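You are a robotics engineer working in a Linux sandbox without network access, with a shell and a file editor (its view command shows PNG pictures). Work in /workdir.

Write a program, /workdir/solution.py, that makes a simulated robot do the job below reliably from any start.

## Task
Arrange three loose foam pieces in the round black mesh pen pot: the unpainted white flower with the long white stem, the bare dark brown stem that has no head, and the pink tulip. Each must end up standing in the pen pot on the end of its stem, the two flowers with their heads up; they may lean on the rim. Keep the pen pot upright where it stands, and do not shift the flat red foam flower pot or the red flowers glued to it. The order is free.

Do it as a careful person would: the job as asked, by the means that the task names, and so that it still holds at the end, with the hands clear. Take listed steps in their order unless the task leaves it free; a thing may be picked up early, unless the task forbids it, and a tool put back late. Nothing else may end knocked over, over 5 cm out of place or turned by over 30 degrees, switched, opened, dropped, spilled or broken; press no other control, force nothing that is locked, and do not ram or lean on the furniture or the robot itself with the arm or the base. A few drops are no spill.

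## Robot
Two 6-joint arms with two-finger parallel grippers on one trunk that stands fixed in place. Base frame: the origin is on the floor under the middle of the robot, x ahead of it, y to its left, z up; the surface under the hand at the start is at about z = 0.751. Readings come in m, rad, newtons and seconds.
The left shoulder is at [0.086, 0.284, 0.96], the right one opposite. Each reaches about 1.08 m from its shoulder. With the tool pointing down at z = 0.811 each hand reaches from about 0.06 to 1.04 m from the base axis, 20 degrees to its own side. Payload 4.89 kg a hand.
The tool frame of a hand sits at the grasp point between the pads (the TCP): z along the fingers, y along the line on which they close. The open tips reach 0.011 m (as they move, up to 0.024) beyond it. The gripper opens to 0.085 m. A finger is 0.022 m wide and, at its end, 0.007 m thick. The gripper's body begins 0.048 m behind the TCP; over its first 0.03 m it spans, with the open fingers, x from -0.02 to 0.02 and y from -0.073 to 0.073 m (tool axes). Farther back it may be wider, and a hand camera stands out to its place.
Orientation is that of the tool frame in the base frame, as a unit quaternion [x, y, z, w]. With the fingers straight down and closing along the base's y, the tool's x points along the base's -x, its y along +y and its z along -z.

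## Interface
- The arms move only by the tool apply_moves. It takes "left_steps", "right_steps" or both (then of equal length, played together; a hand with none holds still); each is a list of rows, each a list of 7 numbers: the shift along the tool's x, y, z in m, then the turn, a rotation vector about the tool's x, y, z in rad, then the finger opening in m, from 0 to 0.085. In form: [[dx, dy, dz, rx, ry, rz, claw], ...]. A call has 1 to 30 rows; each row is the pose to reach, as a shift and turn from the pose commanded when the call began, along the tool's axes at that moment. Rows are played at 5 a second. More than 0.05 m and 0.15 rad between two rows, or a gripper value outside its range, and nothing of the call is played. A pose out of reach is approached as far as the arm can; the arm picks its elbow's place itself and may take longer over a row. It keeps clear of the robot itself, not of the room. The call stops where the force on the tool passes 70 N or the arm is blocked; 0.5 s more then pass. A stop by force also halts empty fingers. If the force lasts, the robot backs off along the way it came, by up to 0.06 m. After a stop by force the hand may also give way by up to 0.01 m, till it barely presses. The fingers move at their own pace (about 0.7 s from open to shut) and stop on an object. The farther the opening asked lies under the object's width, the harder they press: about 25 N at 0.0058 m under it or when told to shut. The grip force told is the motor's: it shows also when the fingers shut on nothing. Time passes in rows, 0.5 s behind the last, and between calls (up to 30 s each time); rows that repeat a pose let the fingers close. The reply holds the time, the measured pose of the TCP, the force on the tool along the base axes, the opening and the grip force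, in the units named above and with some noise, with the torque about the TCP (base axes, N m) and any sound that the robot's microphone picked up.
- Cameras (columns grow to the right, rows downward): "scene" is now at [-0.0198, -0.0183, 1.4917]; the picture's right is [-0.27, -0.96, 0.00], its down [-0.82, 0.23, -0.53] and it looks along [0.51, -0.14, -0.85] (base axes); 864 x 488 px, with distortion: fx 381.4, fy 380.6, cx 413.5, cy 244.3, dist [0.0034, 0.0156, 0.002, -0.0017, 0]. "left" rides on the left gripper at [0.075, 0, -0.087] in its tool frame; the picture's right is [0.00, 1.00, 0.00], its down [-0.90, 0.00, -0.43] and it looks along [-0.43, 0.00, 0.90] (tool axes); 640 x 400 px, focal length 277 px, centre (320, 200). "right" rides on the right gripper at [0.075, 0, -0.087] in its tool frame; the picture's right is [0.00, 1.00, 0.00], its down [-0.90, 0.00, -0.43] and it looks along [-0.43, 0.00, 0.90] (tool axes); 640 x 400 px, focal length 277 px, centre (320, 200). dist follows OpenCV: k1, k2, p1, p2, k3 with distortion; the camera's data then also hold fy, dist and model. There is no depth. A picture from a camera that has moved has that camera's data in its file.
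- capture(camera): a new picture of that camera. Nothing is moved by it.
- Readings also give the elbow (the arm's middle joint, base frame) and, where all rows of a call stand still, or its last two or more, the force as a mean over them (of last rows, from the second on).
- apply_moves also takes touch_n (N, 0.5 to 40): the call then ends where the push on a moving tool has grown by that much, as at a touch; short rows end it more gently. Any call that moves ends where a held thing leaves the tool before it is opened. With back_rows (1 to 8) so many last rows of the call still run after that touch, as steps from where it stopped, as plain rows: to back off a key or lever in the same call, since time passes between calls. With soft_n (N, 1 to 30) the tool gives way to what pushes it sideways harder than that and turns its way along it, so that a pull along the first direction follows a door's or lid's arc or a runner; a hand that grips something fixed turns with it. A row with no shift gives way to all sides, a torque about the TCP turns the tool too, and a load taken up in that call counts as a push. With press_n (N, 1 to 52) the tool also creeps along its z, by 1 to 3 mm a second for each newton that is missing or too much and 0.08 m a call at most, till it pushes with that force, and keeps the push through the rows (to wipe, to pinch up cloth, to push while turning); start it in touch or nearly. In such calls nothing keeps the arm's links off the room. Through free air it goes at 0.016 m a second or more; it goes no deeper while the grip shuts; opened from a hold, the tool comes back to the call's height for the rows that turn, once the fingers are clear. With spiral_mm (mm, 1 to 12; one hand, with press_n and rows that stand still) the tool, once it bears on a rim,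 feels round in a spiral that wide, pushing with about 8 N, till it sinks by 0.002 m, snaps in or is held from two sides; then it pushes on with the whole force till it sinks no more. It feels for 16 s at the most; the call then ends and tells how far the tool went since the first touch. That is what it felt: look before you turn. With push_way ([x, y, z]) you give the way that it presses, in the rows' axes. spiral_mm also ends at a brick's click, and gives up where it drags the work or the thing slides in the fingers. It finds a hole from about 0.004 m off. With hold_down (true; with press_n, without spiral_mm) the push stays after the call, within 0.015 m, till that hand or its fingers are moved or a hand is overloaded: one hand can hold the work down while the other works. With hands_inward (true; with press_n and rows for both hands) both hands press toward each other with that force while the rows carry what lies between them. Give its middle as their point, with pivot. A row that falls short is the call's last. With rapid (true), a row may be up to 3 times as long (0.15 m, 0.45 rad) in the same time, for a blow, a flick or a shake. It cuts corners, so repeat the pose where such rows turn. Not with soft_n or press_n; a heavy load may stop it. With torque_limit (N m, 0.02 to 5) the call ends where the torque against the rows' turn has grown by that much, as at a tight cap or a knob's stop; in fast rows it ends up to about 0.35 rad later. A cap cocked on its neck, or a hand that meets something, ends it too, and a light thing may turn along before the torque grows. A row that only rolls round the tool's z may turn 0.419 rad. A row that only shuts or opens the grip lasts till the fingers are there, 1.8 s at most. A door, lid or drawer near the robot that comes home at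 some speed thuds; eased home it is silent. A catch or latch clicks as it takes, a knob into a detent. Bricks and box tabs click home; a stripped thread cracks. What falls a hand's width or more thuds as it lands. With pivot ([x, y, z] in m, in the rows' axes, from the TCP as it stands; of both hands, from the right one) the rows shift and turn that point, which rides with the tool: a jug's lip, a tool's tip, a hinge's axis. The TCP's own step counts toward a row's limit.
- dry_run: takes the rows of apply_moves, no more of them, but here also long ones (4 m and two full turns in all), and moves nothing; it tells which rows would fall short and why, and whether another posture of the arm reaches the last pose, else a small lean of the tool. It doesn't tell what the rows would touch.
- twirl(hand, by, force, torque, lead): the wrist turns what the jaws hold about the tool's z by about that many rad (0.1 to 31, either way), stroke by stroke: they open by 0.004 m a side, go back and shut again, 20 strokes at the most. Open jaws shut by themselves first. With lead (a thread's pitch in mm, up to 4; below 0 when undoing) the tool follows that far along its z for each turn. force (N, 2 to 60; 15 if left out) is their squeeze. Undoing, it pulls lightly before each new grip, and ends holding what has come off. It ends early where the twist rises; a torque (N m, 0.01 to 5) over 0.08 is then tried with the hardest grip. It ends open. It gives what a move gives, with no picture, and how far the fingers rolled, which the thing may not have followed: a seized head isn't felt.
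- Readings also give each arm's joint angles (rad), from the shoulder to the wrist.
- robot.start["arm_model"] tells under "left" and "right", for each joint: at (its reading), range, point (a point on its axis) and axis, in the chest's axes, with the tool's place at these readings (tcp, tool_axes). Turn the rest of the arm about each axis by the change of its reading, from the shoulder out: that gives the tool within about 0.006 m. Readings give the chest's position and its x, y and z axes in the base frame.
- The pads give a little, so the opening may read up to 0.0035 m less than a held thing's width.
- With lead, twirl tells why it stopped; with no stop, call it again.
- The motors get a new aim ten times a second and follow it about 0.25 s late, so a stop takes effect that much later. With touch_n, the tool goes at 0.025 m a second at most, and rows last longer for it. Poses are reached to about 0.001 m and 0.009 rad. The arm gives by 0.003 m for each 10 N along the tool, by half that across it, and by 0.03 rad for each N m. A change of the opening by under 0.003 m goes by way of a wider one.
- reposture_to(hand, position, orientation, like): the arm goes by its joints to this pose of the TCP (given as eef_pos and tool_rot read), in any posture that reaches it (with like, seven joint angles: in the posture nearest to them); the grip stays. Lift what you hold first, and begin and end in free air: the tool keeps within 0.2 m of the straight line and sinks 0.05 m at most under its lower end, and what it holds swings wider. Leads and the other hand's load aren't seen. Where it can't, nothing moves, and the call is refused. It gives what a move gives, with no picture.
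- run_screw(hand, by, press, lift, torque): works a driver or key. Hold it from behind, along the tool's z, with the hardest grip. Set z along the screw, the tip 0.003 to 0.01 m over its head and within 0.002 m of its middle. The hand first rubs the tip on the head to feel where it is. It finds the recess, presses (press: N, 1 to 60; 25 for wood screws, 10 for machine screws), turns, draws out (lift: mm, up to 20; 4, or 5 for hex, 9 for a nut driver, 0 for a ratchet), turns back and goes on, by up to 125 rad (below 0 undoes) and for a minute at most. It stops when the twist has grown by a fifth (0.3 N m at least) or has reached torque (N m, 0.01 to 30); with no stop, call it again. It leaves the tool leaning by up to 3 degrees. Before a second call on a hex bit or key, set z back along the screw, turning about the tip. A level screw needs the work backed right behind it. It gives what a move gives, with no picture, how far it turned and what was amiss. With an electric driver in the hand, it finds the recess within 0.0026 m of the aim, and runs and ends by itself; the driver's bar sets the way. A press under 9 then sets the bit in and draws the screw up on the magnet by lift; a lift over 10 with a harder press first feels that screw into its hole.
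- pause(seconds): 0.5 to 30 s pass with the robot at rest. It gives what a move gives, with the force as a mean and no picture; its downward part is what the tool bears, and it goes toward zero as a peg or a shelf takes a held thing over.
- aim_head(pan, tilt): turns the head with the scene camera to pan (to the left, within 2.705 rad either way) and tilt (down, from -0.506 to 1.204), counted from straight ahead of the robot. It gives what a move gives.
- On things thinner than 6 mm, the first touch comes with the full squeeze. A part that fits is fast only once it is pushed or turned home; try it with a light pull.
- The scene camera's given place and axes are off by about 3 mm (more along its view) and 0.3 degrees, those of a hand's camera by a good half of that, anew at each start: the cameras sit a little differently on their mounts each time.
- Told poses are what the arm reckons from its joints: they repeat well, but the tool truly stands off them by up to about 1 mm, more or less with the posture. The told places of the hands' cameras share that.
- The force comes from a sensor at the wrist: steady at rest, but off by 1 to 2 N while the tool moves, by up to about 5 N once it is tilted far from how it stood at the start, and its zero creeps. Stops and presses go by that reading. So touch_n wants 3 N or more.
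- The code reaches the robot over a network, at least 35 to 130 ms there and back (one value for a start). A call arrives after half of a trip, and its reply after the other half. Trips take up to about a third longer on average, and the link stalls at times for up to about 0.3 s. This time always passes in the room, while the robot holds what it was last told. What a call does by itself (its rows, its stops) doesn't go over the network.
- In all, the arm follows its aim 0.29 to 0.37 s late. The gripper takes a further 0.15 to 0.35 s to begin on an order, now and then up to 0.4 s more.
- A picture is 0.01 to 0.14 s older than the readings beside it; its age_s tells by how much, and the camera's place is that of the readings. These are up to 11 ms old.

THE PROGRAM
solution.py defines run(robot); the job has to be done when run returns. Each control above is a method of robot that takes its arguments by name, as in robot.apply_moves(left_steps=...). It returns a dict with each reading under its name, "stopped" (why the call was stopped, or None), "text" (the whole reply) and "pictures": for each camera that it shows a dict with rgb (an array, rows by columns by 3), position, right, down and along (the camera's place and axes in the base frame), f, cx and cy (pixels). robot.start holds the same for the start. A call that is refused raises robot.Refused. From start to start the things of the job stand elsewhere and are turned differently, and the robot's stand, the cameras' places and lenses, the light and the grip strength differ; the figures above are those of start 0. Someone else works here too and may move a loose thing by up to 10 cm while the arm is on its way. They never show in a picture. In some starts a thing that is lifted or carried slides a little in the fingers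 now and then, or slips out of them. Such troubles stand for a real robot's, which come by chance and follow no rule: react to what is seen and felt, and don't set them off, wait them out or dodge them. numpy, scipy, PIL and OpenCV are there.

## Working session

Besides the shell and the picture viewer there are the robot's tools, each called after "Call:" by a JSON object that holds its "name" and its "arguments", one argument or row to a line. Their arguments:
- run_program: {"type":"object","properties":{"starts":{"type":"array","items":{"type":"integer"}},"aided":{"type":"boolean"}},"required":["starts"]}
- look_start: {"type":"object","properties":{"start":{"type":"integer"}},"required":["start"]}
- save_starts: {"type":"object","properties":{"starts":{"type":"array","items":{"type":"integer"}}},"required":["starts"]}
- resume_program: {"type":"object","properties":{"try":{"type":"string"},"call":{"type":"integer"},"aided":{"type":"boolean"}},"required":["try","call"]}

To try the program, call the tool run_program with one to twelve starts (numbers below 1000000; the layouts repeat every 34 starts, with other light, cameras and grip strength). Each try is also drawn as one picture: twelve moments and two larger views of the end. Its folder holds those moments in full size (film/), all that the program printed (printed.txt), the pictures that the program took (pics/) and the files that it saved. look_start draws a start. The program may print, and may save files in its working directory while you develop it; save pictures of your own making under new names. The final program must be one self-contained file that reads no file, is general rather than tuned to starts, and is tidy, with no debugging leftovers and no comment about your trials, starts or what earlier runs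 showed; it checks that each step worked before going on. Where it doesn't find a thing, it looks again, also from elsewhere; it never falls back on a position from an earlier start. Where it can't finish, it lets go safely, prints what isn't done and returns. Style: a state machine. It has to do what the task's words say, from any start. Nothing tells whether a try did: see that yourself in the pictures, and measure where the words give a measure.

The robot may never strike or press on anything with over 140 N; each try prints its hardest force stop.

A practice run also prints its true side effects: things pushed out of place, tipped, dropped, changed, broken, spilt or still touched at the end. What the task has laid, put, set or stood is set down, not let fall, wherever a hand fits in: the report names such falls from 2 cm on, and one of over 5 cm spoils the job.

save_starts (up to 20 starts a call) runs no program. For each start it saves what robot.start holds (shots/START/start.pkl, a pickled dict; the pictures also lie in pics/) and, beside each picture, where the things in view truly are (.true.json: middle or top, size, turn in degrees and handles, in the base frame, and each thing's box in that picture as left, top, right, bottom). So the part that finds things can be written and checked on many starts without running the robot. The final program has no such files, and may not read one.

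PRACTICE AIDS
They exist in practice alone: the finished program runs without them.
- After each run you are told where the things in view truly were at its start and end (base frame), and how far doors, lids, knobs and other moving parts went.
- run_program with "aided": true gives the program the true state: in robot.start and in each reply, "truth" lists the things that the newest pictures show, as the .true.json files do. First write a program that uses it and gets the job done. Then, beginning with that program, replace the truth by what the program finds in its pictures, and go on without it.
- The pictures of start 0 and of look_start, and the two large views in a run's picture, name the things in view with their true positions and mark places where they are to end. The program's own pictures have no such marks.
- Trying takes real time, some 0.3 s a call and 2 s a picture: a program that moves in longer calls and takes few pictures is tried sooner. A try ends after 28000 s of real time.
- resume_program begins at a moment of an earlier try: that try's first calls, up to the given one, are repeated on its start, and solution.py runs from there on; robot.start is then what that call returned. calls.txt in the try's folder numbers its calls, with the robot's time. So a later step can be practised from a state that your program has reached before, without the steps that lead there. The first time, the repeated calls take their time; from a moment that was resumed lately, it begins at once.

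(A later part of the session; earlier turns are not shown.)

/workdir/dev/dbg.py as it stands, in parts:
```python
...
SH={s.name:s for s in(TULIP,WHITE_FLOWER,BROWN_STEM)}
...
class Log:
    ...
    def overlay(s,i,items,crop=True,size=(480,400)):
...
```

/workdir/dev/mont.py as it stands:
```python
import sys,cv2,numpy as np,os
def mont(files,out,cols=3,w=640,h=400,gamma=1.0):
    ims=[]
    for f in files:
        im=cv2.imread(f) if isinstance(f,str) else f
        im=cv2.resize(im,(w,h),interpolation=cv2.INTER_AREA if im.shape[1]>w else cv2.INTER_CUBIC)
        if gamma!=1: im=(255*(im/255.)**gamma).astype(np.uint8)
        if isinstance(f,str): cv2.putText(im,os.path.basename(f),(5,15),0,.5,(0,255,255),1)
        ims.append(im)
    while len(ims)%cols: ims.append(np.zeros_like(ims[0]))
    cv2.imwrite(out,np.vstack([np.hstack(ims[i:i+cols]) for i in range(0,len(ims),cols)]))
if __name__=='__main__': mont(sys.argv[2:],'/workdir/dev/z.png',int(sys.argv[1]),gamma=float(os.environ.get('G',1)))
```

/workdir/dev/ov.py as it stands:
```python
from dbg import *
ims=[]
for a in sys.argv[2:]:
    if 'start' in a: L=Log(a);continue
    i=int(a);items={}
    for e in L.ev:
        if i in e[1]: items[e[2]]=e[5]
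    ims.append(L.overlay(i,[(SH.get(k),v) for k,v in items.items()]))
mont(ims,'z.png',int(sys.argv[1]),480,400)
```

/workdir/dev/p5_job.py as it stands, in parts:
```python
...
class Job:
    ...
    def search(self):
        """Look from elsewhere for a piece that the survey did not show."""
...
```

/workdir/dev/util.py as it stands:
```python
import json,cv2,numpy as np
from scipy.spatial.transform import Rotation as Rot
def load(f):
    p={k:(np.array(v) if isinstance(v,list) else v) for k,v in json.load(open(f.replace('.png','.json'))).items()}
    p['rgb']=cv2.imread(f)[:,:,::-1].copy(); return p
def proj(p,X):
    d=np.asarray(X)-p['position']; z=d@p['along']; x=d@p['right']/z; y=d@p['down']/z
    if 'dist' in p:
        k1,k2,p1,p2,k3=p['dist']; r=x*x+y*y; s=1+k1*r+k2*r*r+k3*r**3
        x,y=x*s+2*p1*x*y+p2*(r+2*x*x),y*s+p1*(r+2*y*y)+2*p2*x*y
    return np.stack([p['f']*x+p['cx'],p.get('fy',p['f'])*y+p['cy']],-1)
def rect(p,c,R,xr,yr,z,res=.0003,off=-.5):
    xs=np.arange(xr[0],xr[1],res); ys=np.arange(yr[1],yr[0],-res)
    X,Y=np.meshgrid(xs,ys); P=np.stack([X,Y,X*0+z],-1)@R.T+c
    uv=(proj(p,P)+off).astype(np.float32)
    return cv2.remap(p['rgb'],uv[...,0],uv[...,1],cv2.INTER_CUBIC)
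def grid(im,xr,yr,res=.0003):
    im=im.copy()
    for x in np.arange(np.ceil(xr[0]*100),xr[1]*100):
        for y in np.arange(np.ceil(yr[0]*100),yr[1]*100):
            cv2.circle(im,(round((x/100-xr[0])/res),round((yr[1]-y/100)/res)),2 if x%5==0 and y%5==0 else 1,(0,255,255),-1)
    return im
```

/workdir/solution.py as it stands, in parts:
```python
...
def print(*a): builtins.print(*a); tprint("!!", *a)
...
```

```bash
cd /workdir; ls runs/008_start8; for s in 8 11 31; do echo "=== $s"; grep -E 'find_lying|^!!' runs/008_start$s/trace.txt | cut -c1-200 | sed -E 's/ ax .* ERR/ ERR/' | head -22; done
```

```text
calls.txt
film
film.png
log.pkl
pics
printed.txt
solution.py
trace.txt
=== 8
    find_lying [10] pink tulip 0.67 at [0.644 0.006 0.793] ERR [-3.6  1.5 -6.2] [[0.61, 0.42, 0.86]]  6.3s
    find_lying [10] white flower 0.35 at [ 0.544 -0.111  0.791] ERR [201.7 161.1  35.9] [[0.47, 0.06, 0.3]]  6.0s
    find_lying [10] brown stem 0.42 at [0.214 0.082 0.791] ERR [-183.6 -467.1   36.5] [[0.32, 0.66, 0.7]]  4.6s
    find_lying [12, 14] brown stem 0.33 at [0.203 0.023 0.797] ERR [-195.  -525.8   41.8] [[0.27, 0.3, 0.46], [0.33, 0.6, 0.41]]  3.2s
!! INSPECT (brown stem): a closer look does not show it there
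    find_lying [16] pink tulip 0.66 at [0.647 0.005 0.792] ERR [-1.3  1.1 -6.8] [[0.62, 0.49, 0.84]]  1.3s
    find_lying [16] white flower 0.34 at [ 0.531 -0.11   0.813] ERR [189.1 161.6  58. ] [[0.47, -0.04, 0.29]]  1.3s
    find_lying [16] white flower 0.32 at [ 0.543 -0.111  0.793] ERR [201.1 160.6  38.4] [[0.47, 0.04, 0.26]]  6.1s
    find_lying [16] brown stem 0.47 at [ 0.215 -0.074  0.794] ERR [-183.5 -622.9   39.2] [[0.41, 0.75, 0.64]]  4.6s
    find_lying [18, 20] brown stem 0.29 at [ 0.209 -0.121  0.795] ERR [-188.8 -670.5   39.8] [[0.19, 0.36, 0.0], [0.32, 0.5, 0.56]]  2.4s
!! INSPECT (brown stem): a closer look does not show it there
    find_lying [22] pink tulip 0.67 at [0.645 0.005 0.794] ERR [-3.   1.5 -5.4] [[0.61, 0.4, 0.86]]  1.3s
    find_lying [22] white flower 0.34 at [ 0.531 -0.11   0.813] ERR [188.8 161.6  57.8] [[0.48, -0.03, 0.28]]  1.2s
    find_lying [22] white flower 0.32 at [ 0.579 -0.133  0.755] ERR [237.4 139.1   0. ] [[0.46, 0.57, 0.22]]  6.4s
    find_lying [22] brown stem 0.33 at [0.212 0.161 0.755] ERR [-185.7 -387.7   -0. ] [[0.43, 0.25, 0.39]]  4.8s
    find_lying [24, 26] brown stem 0.22 at [0.206 0.162 0.782] ERR [-192.2 -387.5   27.2] [[0.21, -0.07, 0.11], [0.29, 0.61, 0.28]]  2.2s
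!! INSPECT (brown stem): a closer look does not show it there
    find_lying [28] pink tulip 0.65 at [0.647 0.006 0.792] ERR [-1.1  2.2 -7.1] [[0.59, 0.39, 0.86]]  1.2s
    find_lying [28] white flower 0.32 at [ 0.581 -0.13   0.755] ERR [238.8 141.8  -0. ] [[0.44, 0.3, 0.23]]  1.4s
    find_lying [28] white flower 0.32 at [ 0.581 -0.13   0.755] ERR [238.7 141.8  -0. ] [[0.44, 0.28, 0.23]]  6.3s
    find_lying [28] brown stem 0.40 at [ 0.214 -0.02   0.794] ERR [-183.6 -569.3   39.4] [[0.31, 0.69, 0.61]]  4.9s
    find_lying [30, 32] brown stem 0.38 at [ 0.206 -0.106  0.797] ERR [-192.3 -655.4   42.4] [[0.28, nan, 0.68], [0.32, 0.61, 0.56]]  2.7s
=== 11
    find_lying [11] pink tulip 0.68 at [ 0.697 -0.093  0.793] ERR [-0.6  3.3 -6.4] [[0.61, 0.34, 0.89]]  6.1s
    find_lying [11] white flower 0.33 at [ 0.627 -0.228  0.755] ERR [226.8  76.2  -0. ] [[0.44, -0.16, 0.24]]  6.3s
    find_lying [11] brown stem 0.65 at [0.409 0.24  0.755] ERR [-6.3 -1.7 -0. ] [[0.67, 0.62, 0.73]]  4.8s
    find_lying [13, 15] pink tulip 0.62 at [ 0.7   -0.097  0.8  ] ERR [ 2.3 -1.4  1.3] [[0.72, -0.11, 0.86], [0.51, 0.57, 0.88]]  4.0s
!! LOWER (pink tulip): it has slid in the fingers
!! AIM (pink tulip): there is no way into the pot from here
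!! CARRY (pink tulip): there is no way into the pot with this grip
    find_lying [57] pink tulip 0.53 at [ 0.744 -0.1    0.756] ERR [ 40.7  -4.6 -51. ] [[0.35, 0.19, 0.8]]  3.6s
    find_lying [57] white flower 0.33 at [ 0.627 -0.227  0.755] ERR [226.8  76.6   0. ] [[0.42, 0.43, 0.26]]  1.4s
    find_lying [57] white flower 0.33 at [ 0.627 -0.227  0.755] ERR [226.7  76.6   0. ] [[0.42, 0.43, 0.26]]  6.4s
    find_lying [57] brown stem 0.67 at [0.407 0.242 0.755] ERR [-8.1  0.3 -0. ] [[0.66, 0.69, 0.7]]  0.9s
    find_lying [59, 61] pink tulip 0.64 at [ 0.705 -0.096  0.807] ERR [ 1.9 -0.5  0.5] [[0.62, -0.06, 0.89], [0.55, 0.46, 0.68]]  10.6s
!! VERIFY (pink tulip): it is not seen standing in the pot
    find_lying [105] pink tulip 0.84 at [ 0.464 -0.214  0.787] ERR [ 15.2  -4.7 -25.5] [[0.91, 0.92, 0.93]]  18.0s
    find_lying [105] white flower 0.39 at [ 0.627 -0.228  0.755] ERR [226.9  75.8   0. ] [[0.56, 0.05, 0.26]]  1.3s
    find_lying [105] white flower 0.51 at [ 0.471 -0.197  0.755] ERR [ 70.9 106.8  -0. ] [[0.75, -0.49, 0.35]]  5.9s
    find_lying [105] brown stem 0.70 at [0.407 0.241 0.755] ERR [-7.9 -0.6 -0. ] [[0.66, 0.77, 0.73]]  0.7s
    find_lying [107, 109] white flower 0.39 at [ 0.441 -0.204  0.819] ERR [ 41.3 100.5  64.3] [[0.79, nan, 0.25], [0.7, nan, 0.26]]  3.2s
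!! INSPECT (white flower): a closer look does not show it there
    find_lying [111] pink tulip 0.84 at [ 0.463 -0.213  0.788] ERR [ 14.5  -4.3 -24.1] [[0.91, 0.91, 0.93]]  3.2s
    find_lying [111] white flower 0.38 at [ 0.471 -0.198  0.755] ERR [ 71.1 106.1  -0. ] [[0.75, -0.53, 0.34]]  5.5s
    find_lying [111] brown stem 0.68 at [0.409 0.24  0.755] ERR [-5.9 -2.5 -0. ] [[0.65, 0.71, 0.75]]  0.7s
=== 31
    find_lying [10] pink tulip 0.53 at [ 0.654 -0.039  0.795] ERR [ 6.1  7.3 -4.2] [[0.61, 0.26, 0.56]]  5.8s
    find_lying [10] white flower 0.75 at [ 0.458 -0.024  0.755] ERR [5.8 9.6 0. ] [[0.95, 0.97, 0.59]]  5.5s
    find_lying [10] brown stem 0.30 at [ 0.218 -0.152  0.797] ERR [-178.1 -597.8   41.9] [[0.32, 0.32, 0.5]]  4.6s
    find_lying [12, 14] brown stem 0.32 at [ 0.207 -0.227  0.789] ERR [-188.9 -673.    34.4] [[0.2, 0.12, 0.39], [0.3, 0.59, 0.66]]  3.2s
!! INSPECT (brown stem): a closer look does not show it there
    find_lying [16] white flower 0.75 at [ 0.457 -0.025  0.755] ERR [ 5.4  9.2 -0. ] [[0.95, 0.97, 0.58]]  1.0s
    find_lying [16] pink tulip 0.54 at [ 0.653 -0.038  0.795] ERR [ 5.5  7.7 -3.7] [[0.61, 0.4, 0.56]]  1.0s
    find_lying [16] brown stem 0.24 at [ 0.217 -0.047  0.755] ERR [-178.5 -493.3    0. ] [[0.34, 0.75, 0.18]]  4.6s
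    find_lying [18, 20] white flower 0.73 at [ 0.452 -0.034  0.755] ERR [-0.2  0.2  0. ] [[0.86, 0.98, 0.62], [0.88, 0.98, 0.52]]  2.1s
!! LOWER (white flower): it has slid in the fingers
    find_lying [64] pink tulip 0.52 at [ 0.657 -0.039  0.792] ERR [ 9.   6.5 -7.3] [[0.61, 0.39, 0.52]]  1.1s
    find_lying [64] brown stem 0.28 at [ 0.237 -0.093  0.755] ERR [-158.6 -539.    -0. ] [[0.36, 0.22, 0.29]]  4.8s
    find_lying [66, 68] brown stem 0.29 at [ 0.209 -0.185  0.787] ERR [-187.  -631.4   31.8] [[0.22, -0.0, -0.08], [0.25, 0.43, 0.5]]  2.7s
!! INSPECT (brown stem): a closer look does not show it there
    find_lying [70] pink tulip 0.51 at [ 0.657 -0.039  0.792] ERR [ 8.7  6.7 -7. ] [[0.61, 0.32, 0.51]]  1.0s
    find_lying [70] brown stem 0.28 at [ 0.217 -0.155  0.795] ERR [-178.7 -600.9   39.8] [[0.36, 0.44, 0.53]]  4.6s
    find_lying [72, 74] brown stem 0.31 at [ 0.203 -0.235  0.798] ERR [-193.2 -680.8   43.1] [[0.21, 0.07, 0.27], [0.31, 0.54, 0.65]]  2.9s
!! INSPECT (brown stem): a closer look does not show it there
    find_lying [76] pink tulip 0.52 at [ 0.656 -0.04   0.793] ERR [ 8.3  6.1 -6. ] [[0.63, 0.37, 0.5]]  1.1s
    find_lying [76] brown stem 0.30 at [ 0.205 -0.052  0.797] ERR [-191.2 -497.8   41.7] [[0.38, 0.61, 0.29]]  4.6s
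    find_lying [78, 80] brown stem 0.19 at [ 0.216 -0.089  0.801] ERR [-180.5 -535.3   46.3] [[0.23, 0.17, 0.23], [0.24, nan, 0.46]]  2.6s
!! INSPECT (brown stem): a closer look does not show it there
```

```bash
cd /workdir/dev; cat > t12.py <<'EOF'
from dbg import *
ims=[]
for a in sys.argv[1:]:
    if 'start' in a: L=Log(a);continue
    i=int(a);items={}
    for e in L.ev:
        if i in e[1]: items[e[2]]=e[5]
    ims.append(L.overlay(i,[(SH.get(k),v) for k,v in items.items()],crop=False,size=(800,452)))
mont(ims,'z.png',2,800,452)
EOF
python3 t12.py 008_start8 10 008_start11 11 105 008_start31 10
```

```text
(no output)
```

View /workdir/dev/z.png

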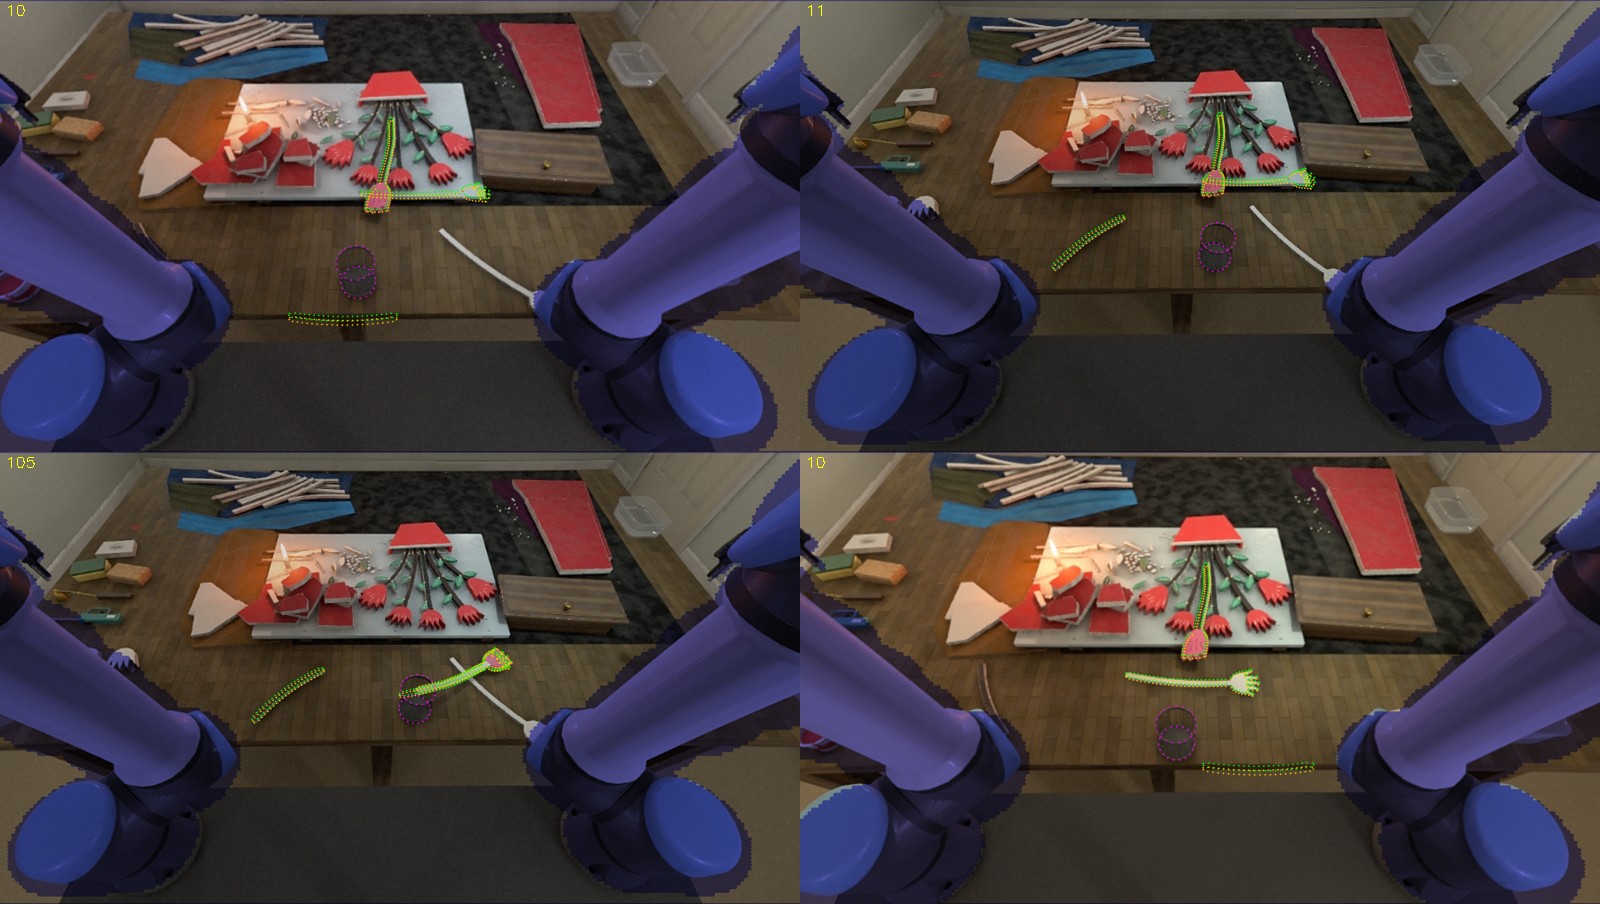

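```bash
cd /workdir; sed -E 's/ q \[[^]]*\]//; s/the force on the tool changed.*//' runs/008_start11/trace.txt | awk '/^== grip/{c++} c>=1' | cut -c1-215 | head -88 | grep -v 'find_lying'
```

```text
== grip t=75.7 cpu=30
      #23 l 9 [0.7123, -0.1068, 0.825] o 0.0308 0.0 F [-1.1, 0.6, 1.7]  
      #24 l 3 [0.7122, -0.1068, 0.8249] o 0.0172 5.8 F [-1.4, 0.3, 1.2]  
      #25 l 3 [0.7122, -0.1068, 0.8249] o 0.0168 9.0 F [-1.3, 0.5, 1.3]  
      #26 l 10 [0.7122, -0.1072, 0.9273] o 0.0172 9.0 F [-0.5, 0.2, 0.3]  
== carry t=85.0 cpu=30
      #27 l 17 [0.3784, -0.0655, 1.0426] o 0.0168 9.4 F [3.0, 2.5, 1.0]  
== aim t=89.2 cpu=30
      #28 r 16 [0.3524, -0.1939, 0.9855] o 0.0852 0.0 F [2.1, -0.1, 0.9]  
      #30 r 11 [0.4576, -0.1484, 0.9929] o 0.0852 0.0 F [0.0, 1.8, 0.7]  
    find_pot_near [29, 31] [ 0.368 -0.084  0.75 ] [0.55  0.506] ERR [-1.4 -0.2]
    fit_held [29, 31, 32] pink tulip foot moved [19.2 27.4  2.2] gain 0.39 at [ 0.349 -0.077  1.054] ax [-0.12 -0.18  0.98] n [0.53 0.82 0.22] ERR [ 3.9  1.9 -0.7] [[0.48, 0.6, nan], [0.65, 0.67, nan], [0.67, nan, n
    fit_held [29, 31, 32] pink tulip foot moved [20.1 28.4  3.2] gain 0.38 at [ 0.347 -0.079  1.054] ax [-0.14 -0.2   0.97] n [0.55 0.8  0.24] ERR [ 2.5 -0.1 -0.7] [[0.47, 0.6, nan], [0.66, 0.75, nan], [0.59, nan, n
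    plan left tilt 0.40 A0 st -0.018 score 22.6 way 160 lean at [ 0.295 -0.046  0.9  ]
== lower t=96.6 cpu=32
      #33 l 4 [0.3773, -0.0598, 1.0401] o 0.0168 8.7 F [3.6, 3.0, 0.7]  
    find_pot_near [34] [ 0.367 -0.085  0.75 ] [0.473] ERR [-2.  -0.5]
    fit_held [34, 35] pink tulip foot moved [1.3 0.4 1.8] gain 0.09 at [ 0.348 -0.067  1.059] ax [-0.03 -0.02  1.  ] n [0.7  0.72 0.03] ERR [3.2 1.  0.7] [[0.67, 0.89, nan], [0.63, nan, nan]]  0.5s
      #36 l 24 [0.3766, -0.0595, 0.9284] o 0.0168 9.1 F [3.8, 3.8, 1.4]  
    find_pot_near [37] [ 0.367 -0.085  0.75 ] [0.48] ERR [-1.7 -1. ]
    fit_held [37, 38] pink tulip foot moved [ 4.9 12.7 -9.5] gain 0.30 at [ 0.345 -0.07   0.936] ax [-0.04 -0.1   0.99] n [0.63 0.77 0.11] ERR [ 1.1 -0.5 -7.2] [[0.79, 0.64, nan], [0.58, nan, nan]]  0.4s
!! LOWER (pink tulip): it has slid in the fingers
== recover t=106.3 cpu=33
      #39 l 11 [0.3757, -0.0588, 1.0447] o 0.0168 8.8 F [3.8, 3.6, 0.0]  
== carry t=110.2 cpu=33
      #40 r 17 [0.481, -0.6941, 1.0557] o 0.0852 0.1 F [0.3, -0.3, 0.0]  
      #41 l 2 [0.3773, -0.0648, 1.0403] o 0.0168 9.8 F [3.8, 3.8, 1.5]  
== aim t=115.6 cpu=33
      #42 r 15 [0.4, -0.1895, 0.9817] o 0.0852 0.1 F [1.1, 0.6, 0.5]  
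      #44 r 10 [0.5021, -0.1035, 0.9757] o 0.0852 0.1 F [-1.1, 1.4, -0.1]  
    find_pot_near [43, 45] [ 0.367 -0.084  0.75 ] [0.562 0.353] ERR [-1.8 -0.4]
    fit_held [43, 45, 46] pink tulip foot moved [5.8 9.4 1. ] gain 0.12 at [ 0.35  -0.071  1.058] ax [-0.04 -0.08  1.  ] n [0.7  0.71 0.09] ERR [5.6 3.8 4. ] [[0.65, 0.8, nan], [0.28, -0.15, nan], [0.61, nan, nan]] 
    fit_held [43, 45, 46] pink tulip foot moved [ 6.6 11.  -5.2] gain 0.12 at [ 0.349 -0.072  1.052] ax [-0.05 -0.09  0.99] n [0.7  0.71 0.1 ] ERR [ 5.   3.3 -2.4] [[0.62, 0.78, nan], [0.28, 0.01, nan], [0.59, nan, 
    plan left tilt 0.39 A0 st -0.018 score 22.6 way 160 lean at [ 0.293 -0.051  0.9  ]
!! AIM (pink tulip): there is no way into the pot from here
== recover t=122.6 cpu=36
== carry t=122.6 cpu=36
      #47 r 19 [0.4795, -0.6943, 1.0532] o 0.0852 0.1 F [0.4, 0.2, -0.1]  
!! CARRY (pink tulip): there is no way into the pot with this grip
== recover t=130.1 cpu=36
== lay_down t=130.1 cpu=36
      #48 l 16 [0.7197, -0.1043, 0.9245] o 0.0168 9.2 F [-0.1, 1.1, 0.9]  
      #49 l 7 [0.7205, -0.0955, 0.8545] o 0.0168 8.7 F [0.0, 1.0, 2.0]  
      #50 l 11 [0.7207, -0.1028, 0.8335] o 0.0168 9.1 F [-0.3, 1.4, 1.0] stopped in row 11 (left hand): 
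      #51 l 3 [0.7207, -0.1027, 0.8337] o 0.0224 0.0 F [-0.1, 1.1, 1.1]  
      #52 l 3 [0.7207, -0.1027, 0.8337] o 0.0312 0.0 F [-0.3, 1.1, 0.9]  
      #53 l 8 [0.7198, -0.1048, 0.9261] o 0.0312 0.1 F [-0.3, 0.4, 0.6]  
== survey t=145.4 cpu=37
      #54 l 21 [0.5915, 0.3262, 0.9922] o 0.0312 0.1 F [-0.7, -0.4, 0.7]  
      #55 l 18 [0.4793, 0.6937, 1.0524] o 0.0312 0.0 F [0.3, 0.1, 0.4]  
      #56 l 3 [0.4786, 0.6938, 1.052] o 0.0852 0.0 F [0.5, 0.6, 0.5]  
    find_pot_near [57] [ 0.366 -0.082  0.75 ] [0.423] ERR [-2.9  2.1]
== inspect t=156.9 cpu=49
      #58 r 14 [0.727, -0.2673, 0.9367] o 0.0852 0.1 F [1.3, 0.2, 1.2]  
      #60 r 11 [0.7495, -0.0779, 0.9166] o 0.0852 0.1 F [-0.4, -0.9, -0.2]  
== approach t=176.3 cpu=60
      #62 r 3 [0.7497, -0.0776, 0.9167] o 0.0312 0.1 F [-0.3, -0.9, 0.1]  
      #63 r 22 [0.7184, -0.0966, 0.9156] o 0.0312 0.1 F [1.0, -1.7, 0.3]  
      #64 r 20 [0.6905, -0.1131, 0.9153] o 0.0312 0.1 F [1.0, -2.6, 0.5]  
== check_unmoved t=203.8 cpu=64
     at [ 0.705 -0.096  0.807] ax [-1.    0.02  0.  ] n [ 0.   -0.03  1.  ] ERR [ 1.9 -0.7  0.3] [0.37 0.39 0.53]
      #66 r 5 [0.6904, -0.1118, 0.8585] o 0.0312 0.2 F [1.2, -2.4, 0.9]  
== check_unmoved t=206.1 cpu=65
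     at [ 0.705 -0.096  0.807] ax [-1.    0.02  0.  ] n [ 0.   -0.01  1.  ] ERR [ 2.  -0.8  0.1] [0.32  nan  nan]
    plan right tilt 0.60 A0 st 0.01 score 26.0 way 345 lean at [ 0.448 -0.1    0.899]
== grip t=206.1 cpu=65
      #68 r 9 [0.6907, -0.1111, 0.8279] o 0.0312 0.1 F [1.1, -2.6, 0.7]  
      #69 r 3 [0.6907, -0.1112, 0.8279] o 0.0172 5.7 F [1.3, -2.8, 0.5]  
      #70 r 3 [0.6907, -0.1112, 0.8279] o 0.0168 9.8 F [1.2, -2.7, 0.6]  
      #71 r 9 [0.6906, -0.1113, 0.9143] o 0.0168 9.3 F [0.9, -2.3, 0.2]  
== carry t=215.7 cpu=65
      #72 r 22 [0.3696, -0.1072, 1.0716] o 0.0168 8.8 F [2.1, 0.3, 1.2]  
== aim t=221.0 cpu=65
      #73 l 18 [0.4377, 0.0325, 0.953] o 0.0852 0.0 F [3.0, 3.7, 1.0]  
      #75 l 12 [0.3129, 0.0058, 1.0108] o 0.0852 0.2 F [-0.1, 0.6, 1.2]  
    find_pot_near [74, 76] [ 0.368 -0.083  0.75 ] [0.545 0.548] ERR [-1.2  1.2]
    fit_held [74, 76, 77] pink tulip foot moved [  0.2 -14.6   3.2] gain 0.20 at [ 0.389 -0.089  1.06 ] ax [0.   0.09 1.  ] n [-0.21 -0.97  0.08] ERR [-3.2 -0.8 -6.7] [[0.48, 0.6, nan], [0.49, 0.79, nan], [0.67, nan
    fit_held [74, 76, 77] pink tulip foot moved [  0.6 -13.8   3.9] gain 0.17 at [ 0.388 -0.089  1.061] ax [-0.    0.09  1.  ] n [-0.26 -0.96  0.08] ERR [-3.7 -0.7 -5.8] [[0.46, 0.62, nan], [0.53, 0.76, nan], [0.55,
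    plan right tilt 0.53 A0 st 0.01 score 26.5 way 351 lean at [ 0.449 -0.095  0.899]
== lower t=228.9 cpu=67
      #78 r 2 [0.3687, -0.1058, 1.0665] o 0.0168 9.0 F [1.8, 0.1, 1.3]  
    find_pot_near [79] [ 0.367 -0.082  0.75 ] [0.555] ERR [-1.8  1.9]
    fit_held [79, 80] pink tulip foot moved [-3.4  7.1  6.7] gain 0.06 at [ 0.386 -0.084  1.063] ax [ 0.02 -0.03  1.  ] n [-0.15 -0.99 -0.03] ERR [-3.1  0.8 -0.3] [[0.47, 0.63, nan], [0.73, nan, nan]]  0.4s
```

```bash
cd /workdir; cat > dev/held.py <<'EOF'
import sys,re
for d in sys.argv[1:]:
    print('=====',d);f=None;st=None;line=''
    for l in open(f'/workdir/runs/{d}/trace.txt'):
        m=re.search(r' o (0\.01\d+) ([\d.]+) F',l)
        if m: f=m[2]
        if l.startswith('== '): st=l.split()[1]
        if l.startswith(('== aim','== grip')):
            if line: print(line)
            line='' if st=='grip' else '  '+l.split()[2]+f' F={f}';new=st=='grip' or new
        m=re.search(r'fit_held \[.*?\] (\w+) \w+ foot moved \[(.*?)\] gain (\S+).*ERR \[(.*?)\]',l)
        if m:
            if new: line=m[1]+line;new=False
            line+=f" | {st[0]} {','.join(str(round(float(x))) for x in m[2].split())} g{m[3][1:]} e{','.join(str(round(float(x))) for x in m[4].split())}"
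        if l.startswith('!!') and st in('aim','lower','carry','verify','release'): line+=' !!'+l.split(':')[1][:14]
    print(line)
EOF
python3 dev/held.py 008_start{2,12,6,31,35,19,8}
```

```text
===== 008_start2
brown  t=85.2 F=12.8 | a 0,22,1 g.47 e4,1,-5 | a 0,22,0 g.46 e4,0,-5 | l 0,0,0 g.00 e3,2,-5 | l 14,84,18 g.24 e-6,-6,-13 !! it has slid i
  t=111.1 F=12.4 | a 4,1,0 g.07 e-13,-36,-17 | a 53,103,47 g.62 e4,0,2 | l 0,0,0 g.07 e4,0,0 | l 0,-1,-3 g.07 e4,2,-2
pink  t=207.7 F=9.7 | a -4,-10,1 g.20 e-2,1,-4 | a -4,-9,3 g.20 e-2,0,-2 | l -7,-7,-4 g.05 e-1,2,-8 | l -4,-5,-5 g.06 e-1,3,-9
white  t=297.4 F=14.3 | a 8,-9,-4 g.35 e0,-1,-4 | a 9,-11,-8 g.37 e1,0,-8 | l -2,6,-7 g.08 e2,0,-16 !! it has slid i
  t=314.2 F=13.9 | a 0,4,0 g.10 e0,2,-10 | a 0,4,0 g.10 e0,2,-10 | l -1,4,8 g.13 e0,0,0 !! it has slid i
  t=329.1 F=13.7 | a 0,-1,1 g.09 e0,1,-8 | a 0,-1,1 g.09 e0,1,-8 | l -2,5,-8 g.14 e1,2,-16 !! it has slid i
  t=343.7 F=14.1 | a -1,1,-2 g.01 e1,1,-10 | a -1,1,-2 g.01 e1,1,-10 | l -1,2,-7 g.06 e2,0,-17 | l 0,1,11 g.08 e0,0,1
===== 008_start12
brown  t=73.7 F=16.7 | a -1,-12,0 g.31 e4,-2,-1 | a -1,-12,1 g.34 e4,-2,-1 | l -1,2,-2 g.09 e5,1,-4 | l -2,-1,-1 g.06 e4,-2,-2
pink  t=167.0 F=12.6 | a -5,-11,-3 g.17 e-1,-2,1 | a -5,-11,-3 g.17 e-1,-2,1 | l 1,4,3 g0.00 e-2,-2,4 | l 0,1,2 g.06 e-1,1,3
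white  t=248.7 F=13.0 | a 11,11,2 g.32 e0,-2,3 | a 11,10,2 g.32 e0,-2,3 | l 2,1,-1 g.08 e-1,-3,2 | l 10,29,11 g.17 e0,1,12 !! it has slid i
  t=274.5 F=12.8 | a 1,-1,-1 g.05 e-1,-4,1 | a 1,-2,-9 g.05 e0,-3,-6 | l 1,2,-9 g.06 e1,-4,-8 | l 4,28,4 g.18 e1,0,3 !! it has slid i
  t=300.5 F=13.0 | a -1,0,-8 g0.00 e0,-5,-7 | a -1,0,-9 g0.01 e1,-6,-7 | l 3,4,-2 g.01 e0,-6,-9 | l 9,21,6 g.15 e0,-3,-3 !! it has slid i
  t=326.3 F=12.8 | a 0,1,-2 g.04 e0,-7,-9 | a 1,0,-2 g.02 e0,-7,-9 | l 0,0,-9 g.07 e1,-7,-18 | l 6,23,8 g.18 e1,-7,-2 !! it has slid i
  t=353.0 F=13.4 | a 0,0,10 g.13 e-1,-8,1 | a 0,0,10 g.13 e-1,-8,1 | l 0,0,0 g0.00 e-1,-9,2 | l 3,8,5 g.10 e0,-8,6 !! it has slid i
white  t=442.0 F=16.7 | a 0,0,2 g.05 e0,-2,-2 | a 0,0,2 g.05 e0,-2,-2 | l 2,2,4 g.07 e0,-2,2 | l 5,22,1 g.24 e3,1,-2 !! it has slid i
  t=468.1 F=17.1 | a -1,2,-7 g.00 e1,-3,-8 | a 0,0,-8 g.01 e1,-4,-9 | l 2,3,-6 g.11 e4,-4,-16 | l 3,7,8 g.08 e2,-3,-4 !! it has slid i
  t=493.4 F=16.8 | a -1,-2,9 g.18 e1,-5,-4 | a -1,-2,9 g.18 e1,-6,-4 | l 1,3,4 g.08 e0,-5,0 | l 5,19,10 g.19 e2,-3,4 !! it has slid i
  t=519.7 F=16.0 | a -1,1,-4 g.06 e1,-5,-8 | a -1,1,-4 g.05 e1,-4,-8 | l 3,1,8 g.07 e1,-4,0 | l 1,-1,16 g.21 e0,-2,8
===== 008_start6
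brown  t=77.8 F=13.8 | a -5,5,-9 g.14 e3,2,-10 | a -5,5,-9 g.14 e3,2,-10 | l 3,4,-4 g.08 e4,4,-15 | l -1,-1,7 g.09 e4,0,-3
pink  t=165.3 F=11.5 | a -2,-6,-7 g.04 e1,6,-7 | a -2,-6,-8 g.04 e1,6,-7 | l -2,-6,2 g.07 e1,8,-5 | l -6,-3,3 g.23 e0,2,-1 !! it has slid i
  t=189.9 F=11.2 | a -4,-3,2 g.09 e0,3,-2 | a -4,-3,2 g.09 e0,3,-2 | l 3,12,-9 g.17 e0,4,-10 !! it has slid i
  t=205.9 F=11.2 | a 0,2,-2 g.08 e0,3,-4 | a 0,2,-2 g.08 e0,2,-4 | l 1,2,-2 g.03 e1,5,-6 | l 2,-2,-4 g.05 e1,1,-8
white  t=282.7 F=12.5 | a 8,-2,-1 g.39 e1,-2,0 | a 8,-2,-1 g.39 e1,-2,0 | l -5,-8,-9 g.08 e-1,-3,-8 !! it has slid i
  t=299.1 F=12.5 | a 0,1,1 g.05 e0,-2,2 | a 0,0,-7 g0.00 e1,-2,-7 | l 1,1,2 g.04 e0,-2,3 | l 1,3,-5 g.05 e0,-1,-3
===== 008_start31
white  t=99.3 F=13.2 | a -7,-1,0 g.29 e0,0,2 | a -6,0,-8 g.28 e-1,-1,-6 | l 2,4,-9 g.09 e-1,1,-6 !! it has slid i
  t=116.3 F=13.8 | a 0,0,0 g.03 e0,-3,2 | a 0,0,0 g.03 e0,-3,2 | l 1,2,-3 g.03 e0,-2,-1 | l 0,-1,1 g.05 e0,-1,3
pink  t=275.8 F=13.4 | a -2,-3,5 g.09 e1,-2,3 | a -2,-3,5 g.08 e0,-2,3 | l 4,4,-4 g.09 e-2,-2,-1 !! it has slid i
  t=292.5 F=14.1 | a 0,1,0 g.01 e1,-2,3 | a 0,1,-9 g0.05 e2,-2,-6 | l 0,3,-6 g0.09 e2,-1,-3 | l 0,2,-7 g.03 e1,-2,-3

===== 008_start35
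brown  t=76.1 F=12.8 | a 2,0,-1 g.10 e-3,2,-2 | a 2,0,-1 g.10 e-3,2,-2 | l 2,-2,6 g.02 e-2,2,3 | l 0,-1,-3 g.03 e-2,2,-4
pink  t=176.0 F=9.1 | a -5,-31,4 g.29 e-1,1,4 | a -5,-32,3 g.29 e-1,1,3 | l -1,-5,-6 g.07 e-2,0,-2 | l 2,-5,-8 g.15 e-1,2,-3
white  t=258.3 F=10.1 | a 13,-14,-2 g.38 e2,-4,-2 | a 13,-14,-2 g.38 e1,-3,-2 | l 0,-1,4 g.08 e2,-5,2 | l 0,1,-9 g.11 e1,-4,-12
===== 008_start19
pink  t=84.1 F=16.0 | a -1,2,-1 g.10 e-2,4,2 | a -1,2,-1 g.11 e-2,4,2 | l -1,-3,-3 g.05 e-2,6,-2 | l -2,-4,8 g.12 e0,4,9
white  t=232.9 F=17.3 | a 8,-3,-4 g.32 e0,1,-5 | a 8,-4,-9 g.33 e-1,3,-10 | l -1,-4,4 g.18 e-1,2,-6 | l -1,-4,-2 g.11 e0,-1,-12
brown  t=319.5 F=19.3 | a -1,1,0 g.03 e3,2,-1 | a -1,1,0 g.04 e3,2,-1 | l 3,-3,5 g0.01 e4,1,3 | l 2,-3,3 g.11 e4,0,2
===== 008_start8
pink  t=257.5 F=14.9 | a -1,3,3 g.07 e-2,-2,4 | a -1,3,3 g.07 e-1,-2,4 | l -3,0,-1 g.08 e-4,-2,3 | l 0,-3,-6 g.04 e-3,0,-3
white  t=720.8 F=12.0 | a 4,2,0 g.24 e0,0,0 | a 4,2,0 g.24 e0,0,0 | l 0,0,-1 g.02 e2,-2,-1 | l -5,6,0 g.09 e2,-2,0 !! it has slid i
```

```bash
cd /workdir; sed -E 's/ q \[[^]]*\]//; s/the force on the tool changed.*//' runs/008_start11/trace.txt | awk '/#81 /{c++} c>=1' | cut -c1-235 | head -34; grep -n -B12 -A26 'slipped out' runs/008_start11/trace.txt | sed -E 's/ q \[[^]]*\]//; s/the force on the tool changed.*//' | cut -c1-220
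```

```text
      #81 r 24 [0.3686, -0.1052, 0.9556] o 0.0168 8.7 F [2.1, 0.3, 1.5]  
    find_pot_near [82] [ 0.367 -0.082  0.75 ] [0.539] ERR [-1.8  1.7]
    fit_held [82, 83] pink tulip foot moved [ 0.1 -2.3  2.2] gain 0.16 at [ 0.386 -0.083  0.948] ax [-0.01  0.02  1.  ] n [-0.13 -0.99  0.02] ERR [-2.5  1.3 -3.7] [[0.64, 0.88, 0.94], [0.73, nan, nan]]  0.4s
      #84 r 18 [0.4377, -0.1169, 0.914] o 0.0168 9.6 F [1.7, 1.1, 1.6]  
== release t=243.4 cpu=68
      #85 r 3 [0.4377, -0.117, 0.914] o 0.0224 0.1 F [1.8, 0.8, 1.7]  
      #86 r 3 [0.4377, -0.117, 0.914] o 0.0364 0.0 F [2.4, 0.6, 1.5]  
      #87 r 9 [0.4544, -0.1805, 0.948] o 0.0364 0.1 F [1.7, 1.5, 1.4]  
== verify t=249.5 cpu=68
      #88 r 22 [0.4799, -0.694, 1.0542] o 0.0364 0.1 F [0.2, -0.1, 0.0]  
      #89 r 3 [0.4799, -0.6939, 1.0542] o 0.0848 0.1 F [0.4, -0.5, -0.2]  
      #90 l 10 [0.4224, 0.0044, 1.0444] o 0.0852 0.1 F [0.6, 1.1, 0.8]  
      #92 l 7 [0.3878, -0.0724, 1.0514] o 0.0852 0.1 F [-1.3, 0.3, 0.9]  
    find_pot_near [91, 93] [ 0.366 -0.082  0.75 ] [0.496 0.538] ERR [-2.7  1.5]
    find_standing [91, 93] pink tulip 0.16 at [ 0.439 -0.06   0.914] ax [ 0.38 -0.13  0.92] n [ 0.65 -0.66 -0.36] ERR [ -9.5 149.1 102.3] [[0.15, 0.43, 0.01], [0.14, 0.77, 0.18]] foot [-11.  24.  10.] 6.1s
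      #94 l 21 [0.4777, 0.6945, 1.054] o 0.0852 0.2 F [0.1, 0.8, 0.7]  
      #95 r 15 [0.425, -0.1642, 1.0749] o 0.0848 0.0 F [0.5, -0.7, 0.9]  
      #97 r 8 [0.4467, -0.0492, 1.0469] o 0.0848 0.0 F [-0.4, -1.6, -0.1]  
    find_pot_near [96, 98] [ 0.369 -0.083  0.75 ] [0.442 0.471] ERR [-0.4  0.9]
    find_standing [96, 98] pink tulip 0.23 at [ 0.412 -0.139  0.922] ax [ 0.27 -0.43  0.86] n [-0.45 -0.85 -0.28] ERR [-36.9  69.6 109.5] [[0.17, 0.48, 0.22], [0.32, 0.49, -0.03]] foot [-27.  28.  33.] 7.4s
      #99 r 18 [0.4756, -0.6941, 1.0552] o 0.0848 0.0 F [0.1, -0.6, -0.1]  
      #100 l 19 [0.4157, 0.0107, 1.0198] o 0.0852 0.0 F [0.3, 1.2, 1.4]  
      #102 l 9 [0.3611, -0.0879, 1.0422] o 0.0852 0.0 F [-1.1, 0.2, 1.1]  
    find_pot_near [101, 103] [ 0.366 -0.083  0.75 ] [0.535 0.469] ERR [-2.7  1.4]
    find_standing [101, 103] pink tulip 0.18 at [ 0.416 -0.027  0.912] ax [0.34 0.29 0.89] n [ 0.58 -0.81  0.04] ERR [-33.2 182.1 100.3] [[0.16, 0.71, 0.25], [0.1, 0.02, 0.03]] foot [-31.  -8.  19.] 6.4s
!! VERIFY (pink tulip): it is not seen standing in the pot
== survey t=298.8 cpu=89
      #104 l 21 [0.4811, 0.6943, 1.0531] o 0.0852 0.0 F [-0.3, -0.2, 0.8]  
    find_lying [105] pink tulip 0.84 at [ 0.464 -0.214  0.787] ax [ 0.42 -0.85 -0.32] n [-0.11  0.3  -0.95] ERR [ 15.2  -4.7 -25.5] [[0.91, 0.92, 0.93]]  18.0s
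    find_lying [105] white flower 0.39 at [ 0.627 -0.228  0.755] ax [ 0.01 -1.   -0.  ] n [ 0. -0.  1.] ERR [226.9  75.8   0. ] [[0.56, 0.05, 0.26]]  1.3s
    find_lying [105] white flower 0.51 at [ 0.471 -0.197  0.755] ax [ 0.36 -0.93  0.  ] n [0. 0. 1.] ERR [ 70.9 106.8  -0. ] [[0.75, -0.49, 0.35]]  5.9s
    find_lying [105] brown stem 0.70 at [0.407 0.241 0.755] ax [ 0.7  -0.72 -0.  ] n [0. 0. 1.] ERR [-7.9 -0.6 -0. ] [[0.66, 0.77, 0.73]]  0.7s
    find_pot_near [105] [ 0.366 -0.082  0.75 ] [0.405] ERR [-3.1  2.2]
== inspect t=310.3 cpu=115
372-      #237 l 15 [0.4616, 0.1993, 0.9152] o 0.0289 0.1 F [0.6, 2.2, 0.1]  
373-== check_unmoved t=812.8 cpu=323
374-     at [0.411 0.239 0.755] ax [ 0.7  -0.72 -0.  ] n [0. 0. 1.] ERR [-4.3 -2.8 -0. ] [0.65 0.78 0.77]
375-      #239 l 9 [0.462, 0.1999, 0.8072] o 0.0289 0.0 F [1.1, 2.0, 0.3]  
376-== check_unmoved t=815.7 cpu=324
377-     at [0.411 0.239 0.755] ax [ 0.7  -0.72  0.  ] n [0. 0. 1.] ERR [-4.2 -2.5  0. ] [0.67  nan 0.76]
378-    plan left tilt 0.60 A0 st 0.06 score 22.8 way 154 lean at [ 0.328 -0.084  0.858]
379-== grip t=815.7 cpu=324
380-      #241 l 9 [0.4626, 0.1997, 0.7778] o 0.0289 0.0 F [1.0, 1.7, 0.2]  
381-      #242 l 3 [0.4626, 0.1997, 0.7778] o 0.0152 7.6 F [1.0, 1.9, 0.0]  
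382-      #243 l 3 [0.4626, 0.1997, 0.7778] o 0.0152 11.5 F [1.0, 1.8, 0.0]  
383-      #244 l 12 [0.4629, 0.2002, 0.8426] o 0.0088 0.1 F [1.5, 2.4, -0.2] stopped in row 8 (left hand): the held thing left the tool; the commanded pose is now the measured one 
384:!! GRIP (brown stem): it slipped out of the fingers
385-== recover t=823.9 cpu=324
386-      #245 l 7 [0.462, 0.1999, 0.9052] o 0.0088 0.0 F [1.0, 2.5, -0.1]  
387-== survey t=826.1 cpu=324
388-      #246 l 18 [0.4786, 0.6942, 1.0537] o 0.0088 0.0 F [-0.4, 0.8, 0.8]  
389-      #247 l 3 [0.4786, 0.694, 1.0537] o 0.0848 0.1 F [-0.2, 0.8, 0.6]  
390-    find_lying [248] brown stem 0.79 at [ 0.404 -0.252  0.794] ax [-0.77 -0.64 -0.02] n [-0.32  0.41 -0.85] ERR [ -11.2 -492.4   39.3] [[0.94, 0.95, 0.78]]  13.8s
391-    find_pot_near [248] [ 0.366 -0.082  0.75 ] [0.407] ERR [-3.   2.4]
392-== inspect t=832.6 cpu=338
393-      #249 r 11 [0.4979, -0.3398, 0.8993] o 0.0852 0.0 F [0.3, 1.9, 0.5]  
394-      #251 r 15 [0.3909, -0.1905, 0.9527] o 0.0852 0.1 F [0.0, -1.6, -0.2]  
395-    find_lying [250, 252] brown stem 0.72 at [ 0.439 -0.263  0.752] ax [-0.79 -0.61 -0.01] n [-0.35  0.47 -0.81] ERR [  23.6 -503.4   -2.7] [[0.78, 0.96, 0.49], [0.91, 0.95, 0.77]]  6.7s
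396-== approach t=853.2 cpu=345
397-      #253 r 3 [0.391, -0.1905, 0.9527] o 0.0283 0.1 F [-0.5, -1.7, 0.0]  
398-      #254 r 22 [0.4104, -0.3069, 0.9173] o 0.0283 0.0 F [1.1, 1.5, 0.9]  
399-      #255 r 6 [0.415, -0.3331, 0.9093] o 0.0283 0.0 F [1.9, 0.8, 0.8]  
400-== check_unmoved t=870.0 cpu=345
401-     at [ 0.44  -0.263  0.751] ax [-0.8  -0.61 -0.  ] n [-0.4   0.53 -0.74] ERR [  24.9 -503.2   -4.5] [0.72 0.97  nan]
402-      #257 r 9 [0.4089, -0.3223, 0.7964] o 0.0283 0.0 F [1.8, 0.6, 1.2]  
403-== check_unmoved t=872.8 cpu=346
404-     at [ 0.44  -0.263  0.75 ] ax [-0.8  -0.61  0.  ] n [-0.44  0.57 -0.7 ] ERR [  24.8 -502.9   -5.4] [0.64  nan 0.42]
405-    plan right tilt 0.45 A0 st 0.06 score 20.9 way 176 lean at [ 0.338 -0.065  0.861]
406-== grip t=872.8 cpu=346
407-      #259 r 9 [0.4028, -0.3131, 0.7828] o 0.0283 0.1 F [2.0, 0.8, 0.7] stopped in row 7 (right hand): 
408-!! GRIP (brown stem): the right arm stopped short (stopped in row 7 (right hand): 
409-== recover t=875.2 cpu=346
410-      #260 r 12 [0.403, -0.3148, 0.9115] o 0.0283 0.1 F [2.0, 1.0, 0.5]  
```

```bash
cd /workdir; grep -E 'fit_held.*white' runs/008_start12/trace.txt | cut -c1-75 | sed -n '4p;8p;12p'; grep -E 'fit_held.*brown' runs/008_start2/trace.txt | cut -c1-75 | sed -n '3,4p'; grep -E 'find_standing|plan ' runs/008_start12/trace.txt | cut -c1-170 | head -12; ls runs/008_start11/film; sed -n '86,92p' runs/008_start11/calls.txt
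```

```text
    fit_held [110, 111] white flower foot moved [ 9.5 29.2 11.3] gain 0.17 
    fit_held [124, 125] white flower foot moved [ 4.1 28.1  3.6] gain 0.18 
    fit_held [138, 139] white flower foot moved [ 9.  20.7  5.5] gain 0.15 
    fit_held [33, 34] brown stem foot moved [ 0.   0.1 -0. ] gain 0.00 at [
    fit_held [36, 37] brown stem foot moved [13.5 84.3 18.1] gain 0.24 at [
    plan left tilt 0.60 A0 st -0.06 score 26.1 way 343 lean at [0.365 0.079 0.848]
    plan left tilt 0.68 A0 st -0.06 score 26.2 way 358 lean at [0.368 0.086 0.849]
    find_standing [43, 45] brown stem 0.83 at [0.369 0.086 0.844] ax [-0.62  0.03 -0.79] n [ 0.07  1.   -0.02] ERR [ 5.1 -0.9 -2.1] [[0.86, nan, 0.84], [0.93, 0.77, 0.72]
    plan right tilt 0.60 A0 st -0.018 score 21.4 way 345 lean at [0.381 0.055 0.92 ]
    plan right tilt 0.54 A0 st -0.018 score 21.0 way 351 lean at [0.38  0.055 0.922]
    find_standing [82, 84] pink tulip 0.62 at [0.388 0.031 0.896] ax [ 0.33 -0.36  0.87] n [-0.66 -0.75 -0.06] ERR [3.3 4.1 5.4] [[0.45, 0.78, 0.7], [0.66, -0.22, 0.44]] 
    find_standing [82, 84] brown stem 0.68 at [0.365 0.078 0.845] ax [-0.45  0.31 -0.84] n [ 0.63  0.77 -0.05] ERR [ 1.7 -2.2 -4.3] [[0.77, 0.7, -0.35], [0.56, -0.6, 0.85
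    plan right tilt 0.45 A0 st 0.03 score 22.7 way 135 lean at [0.263 0.113 0.905]
    plan right tilt 0.53 A0 st 0.03 score 22.8 way 139 lean at [0.263 0.111 0.905]
    plan right tilt 0.54 A0 st 0.03 score 21.3 way 136 lean at [0.265 0.102 0.911]
    plan right tilt 0.56 A0 st 0.03 score 21.6 way 128 lean at [0.266 0.113 0.909]
    plan right tilt 0.59 A0 st 0.03 score 21.9 way 137 lean at [0.264 0.105 0.908]
00_0s.png
01_45s.png
02_114s.png
03_173s.png
04_273s.png
05_395s.png
06_540s.png
07_752s.png
08_833s.png
09_922s.png
10_1072s.png
11_1185s.png
86 246.9 s apply_moves
87 249.5 s apply_moves
88 254.7 s apply_moves
89 256.6 s apply_moves
90 259.4 s apply_moves
91 259.6 s capture
92 261.8 s apply_moves
```

```bash
cd /workdir/dev; python3 ov.py 3 008_start12 110 124 008_start2 36 008_start11 82 91 96; python3 -c "
import cv2,numpy as np
a=cv2.imread('z.png');b=cv2.imread('../runs/008_start11/film/04_273s.png');print(b.shape)"
```

```text
(400, 640, 3)
```

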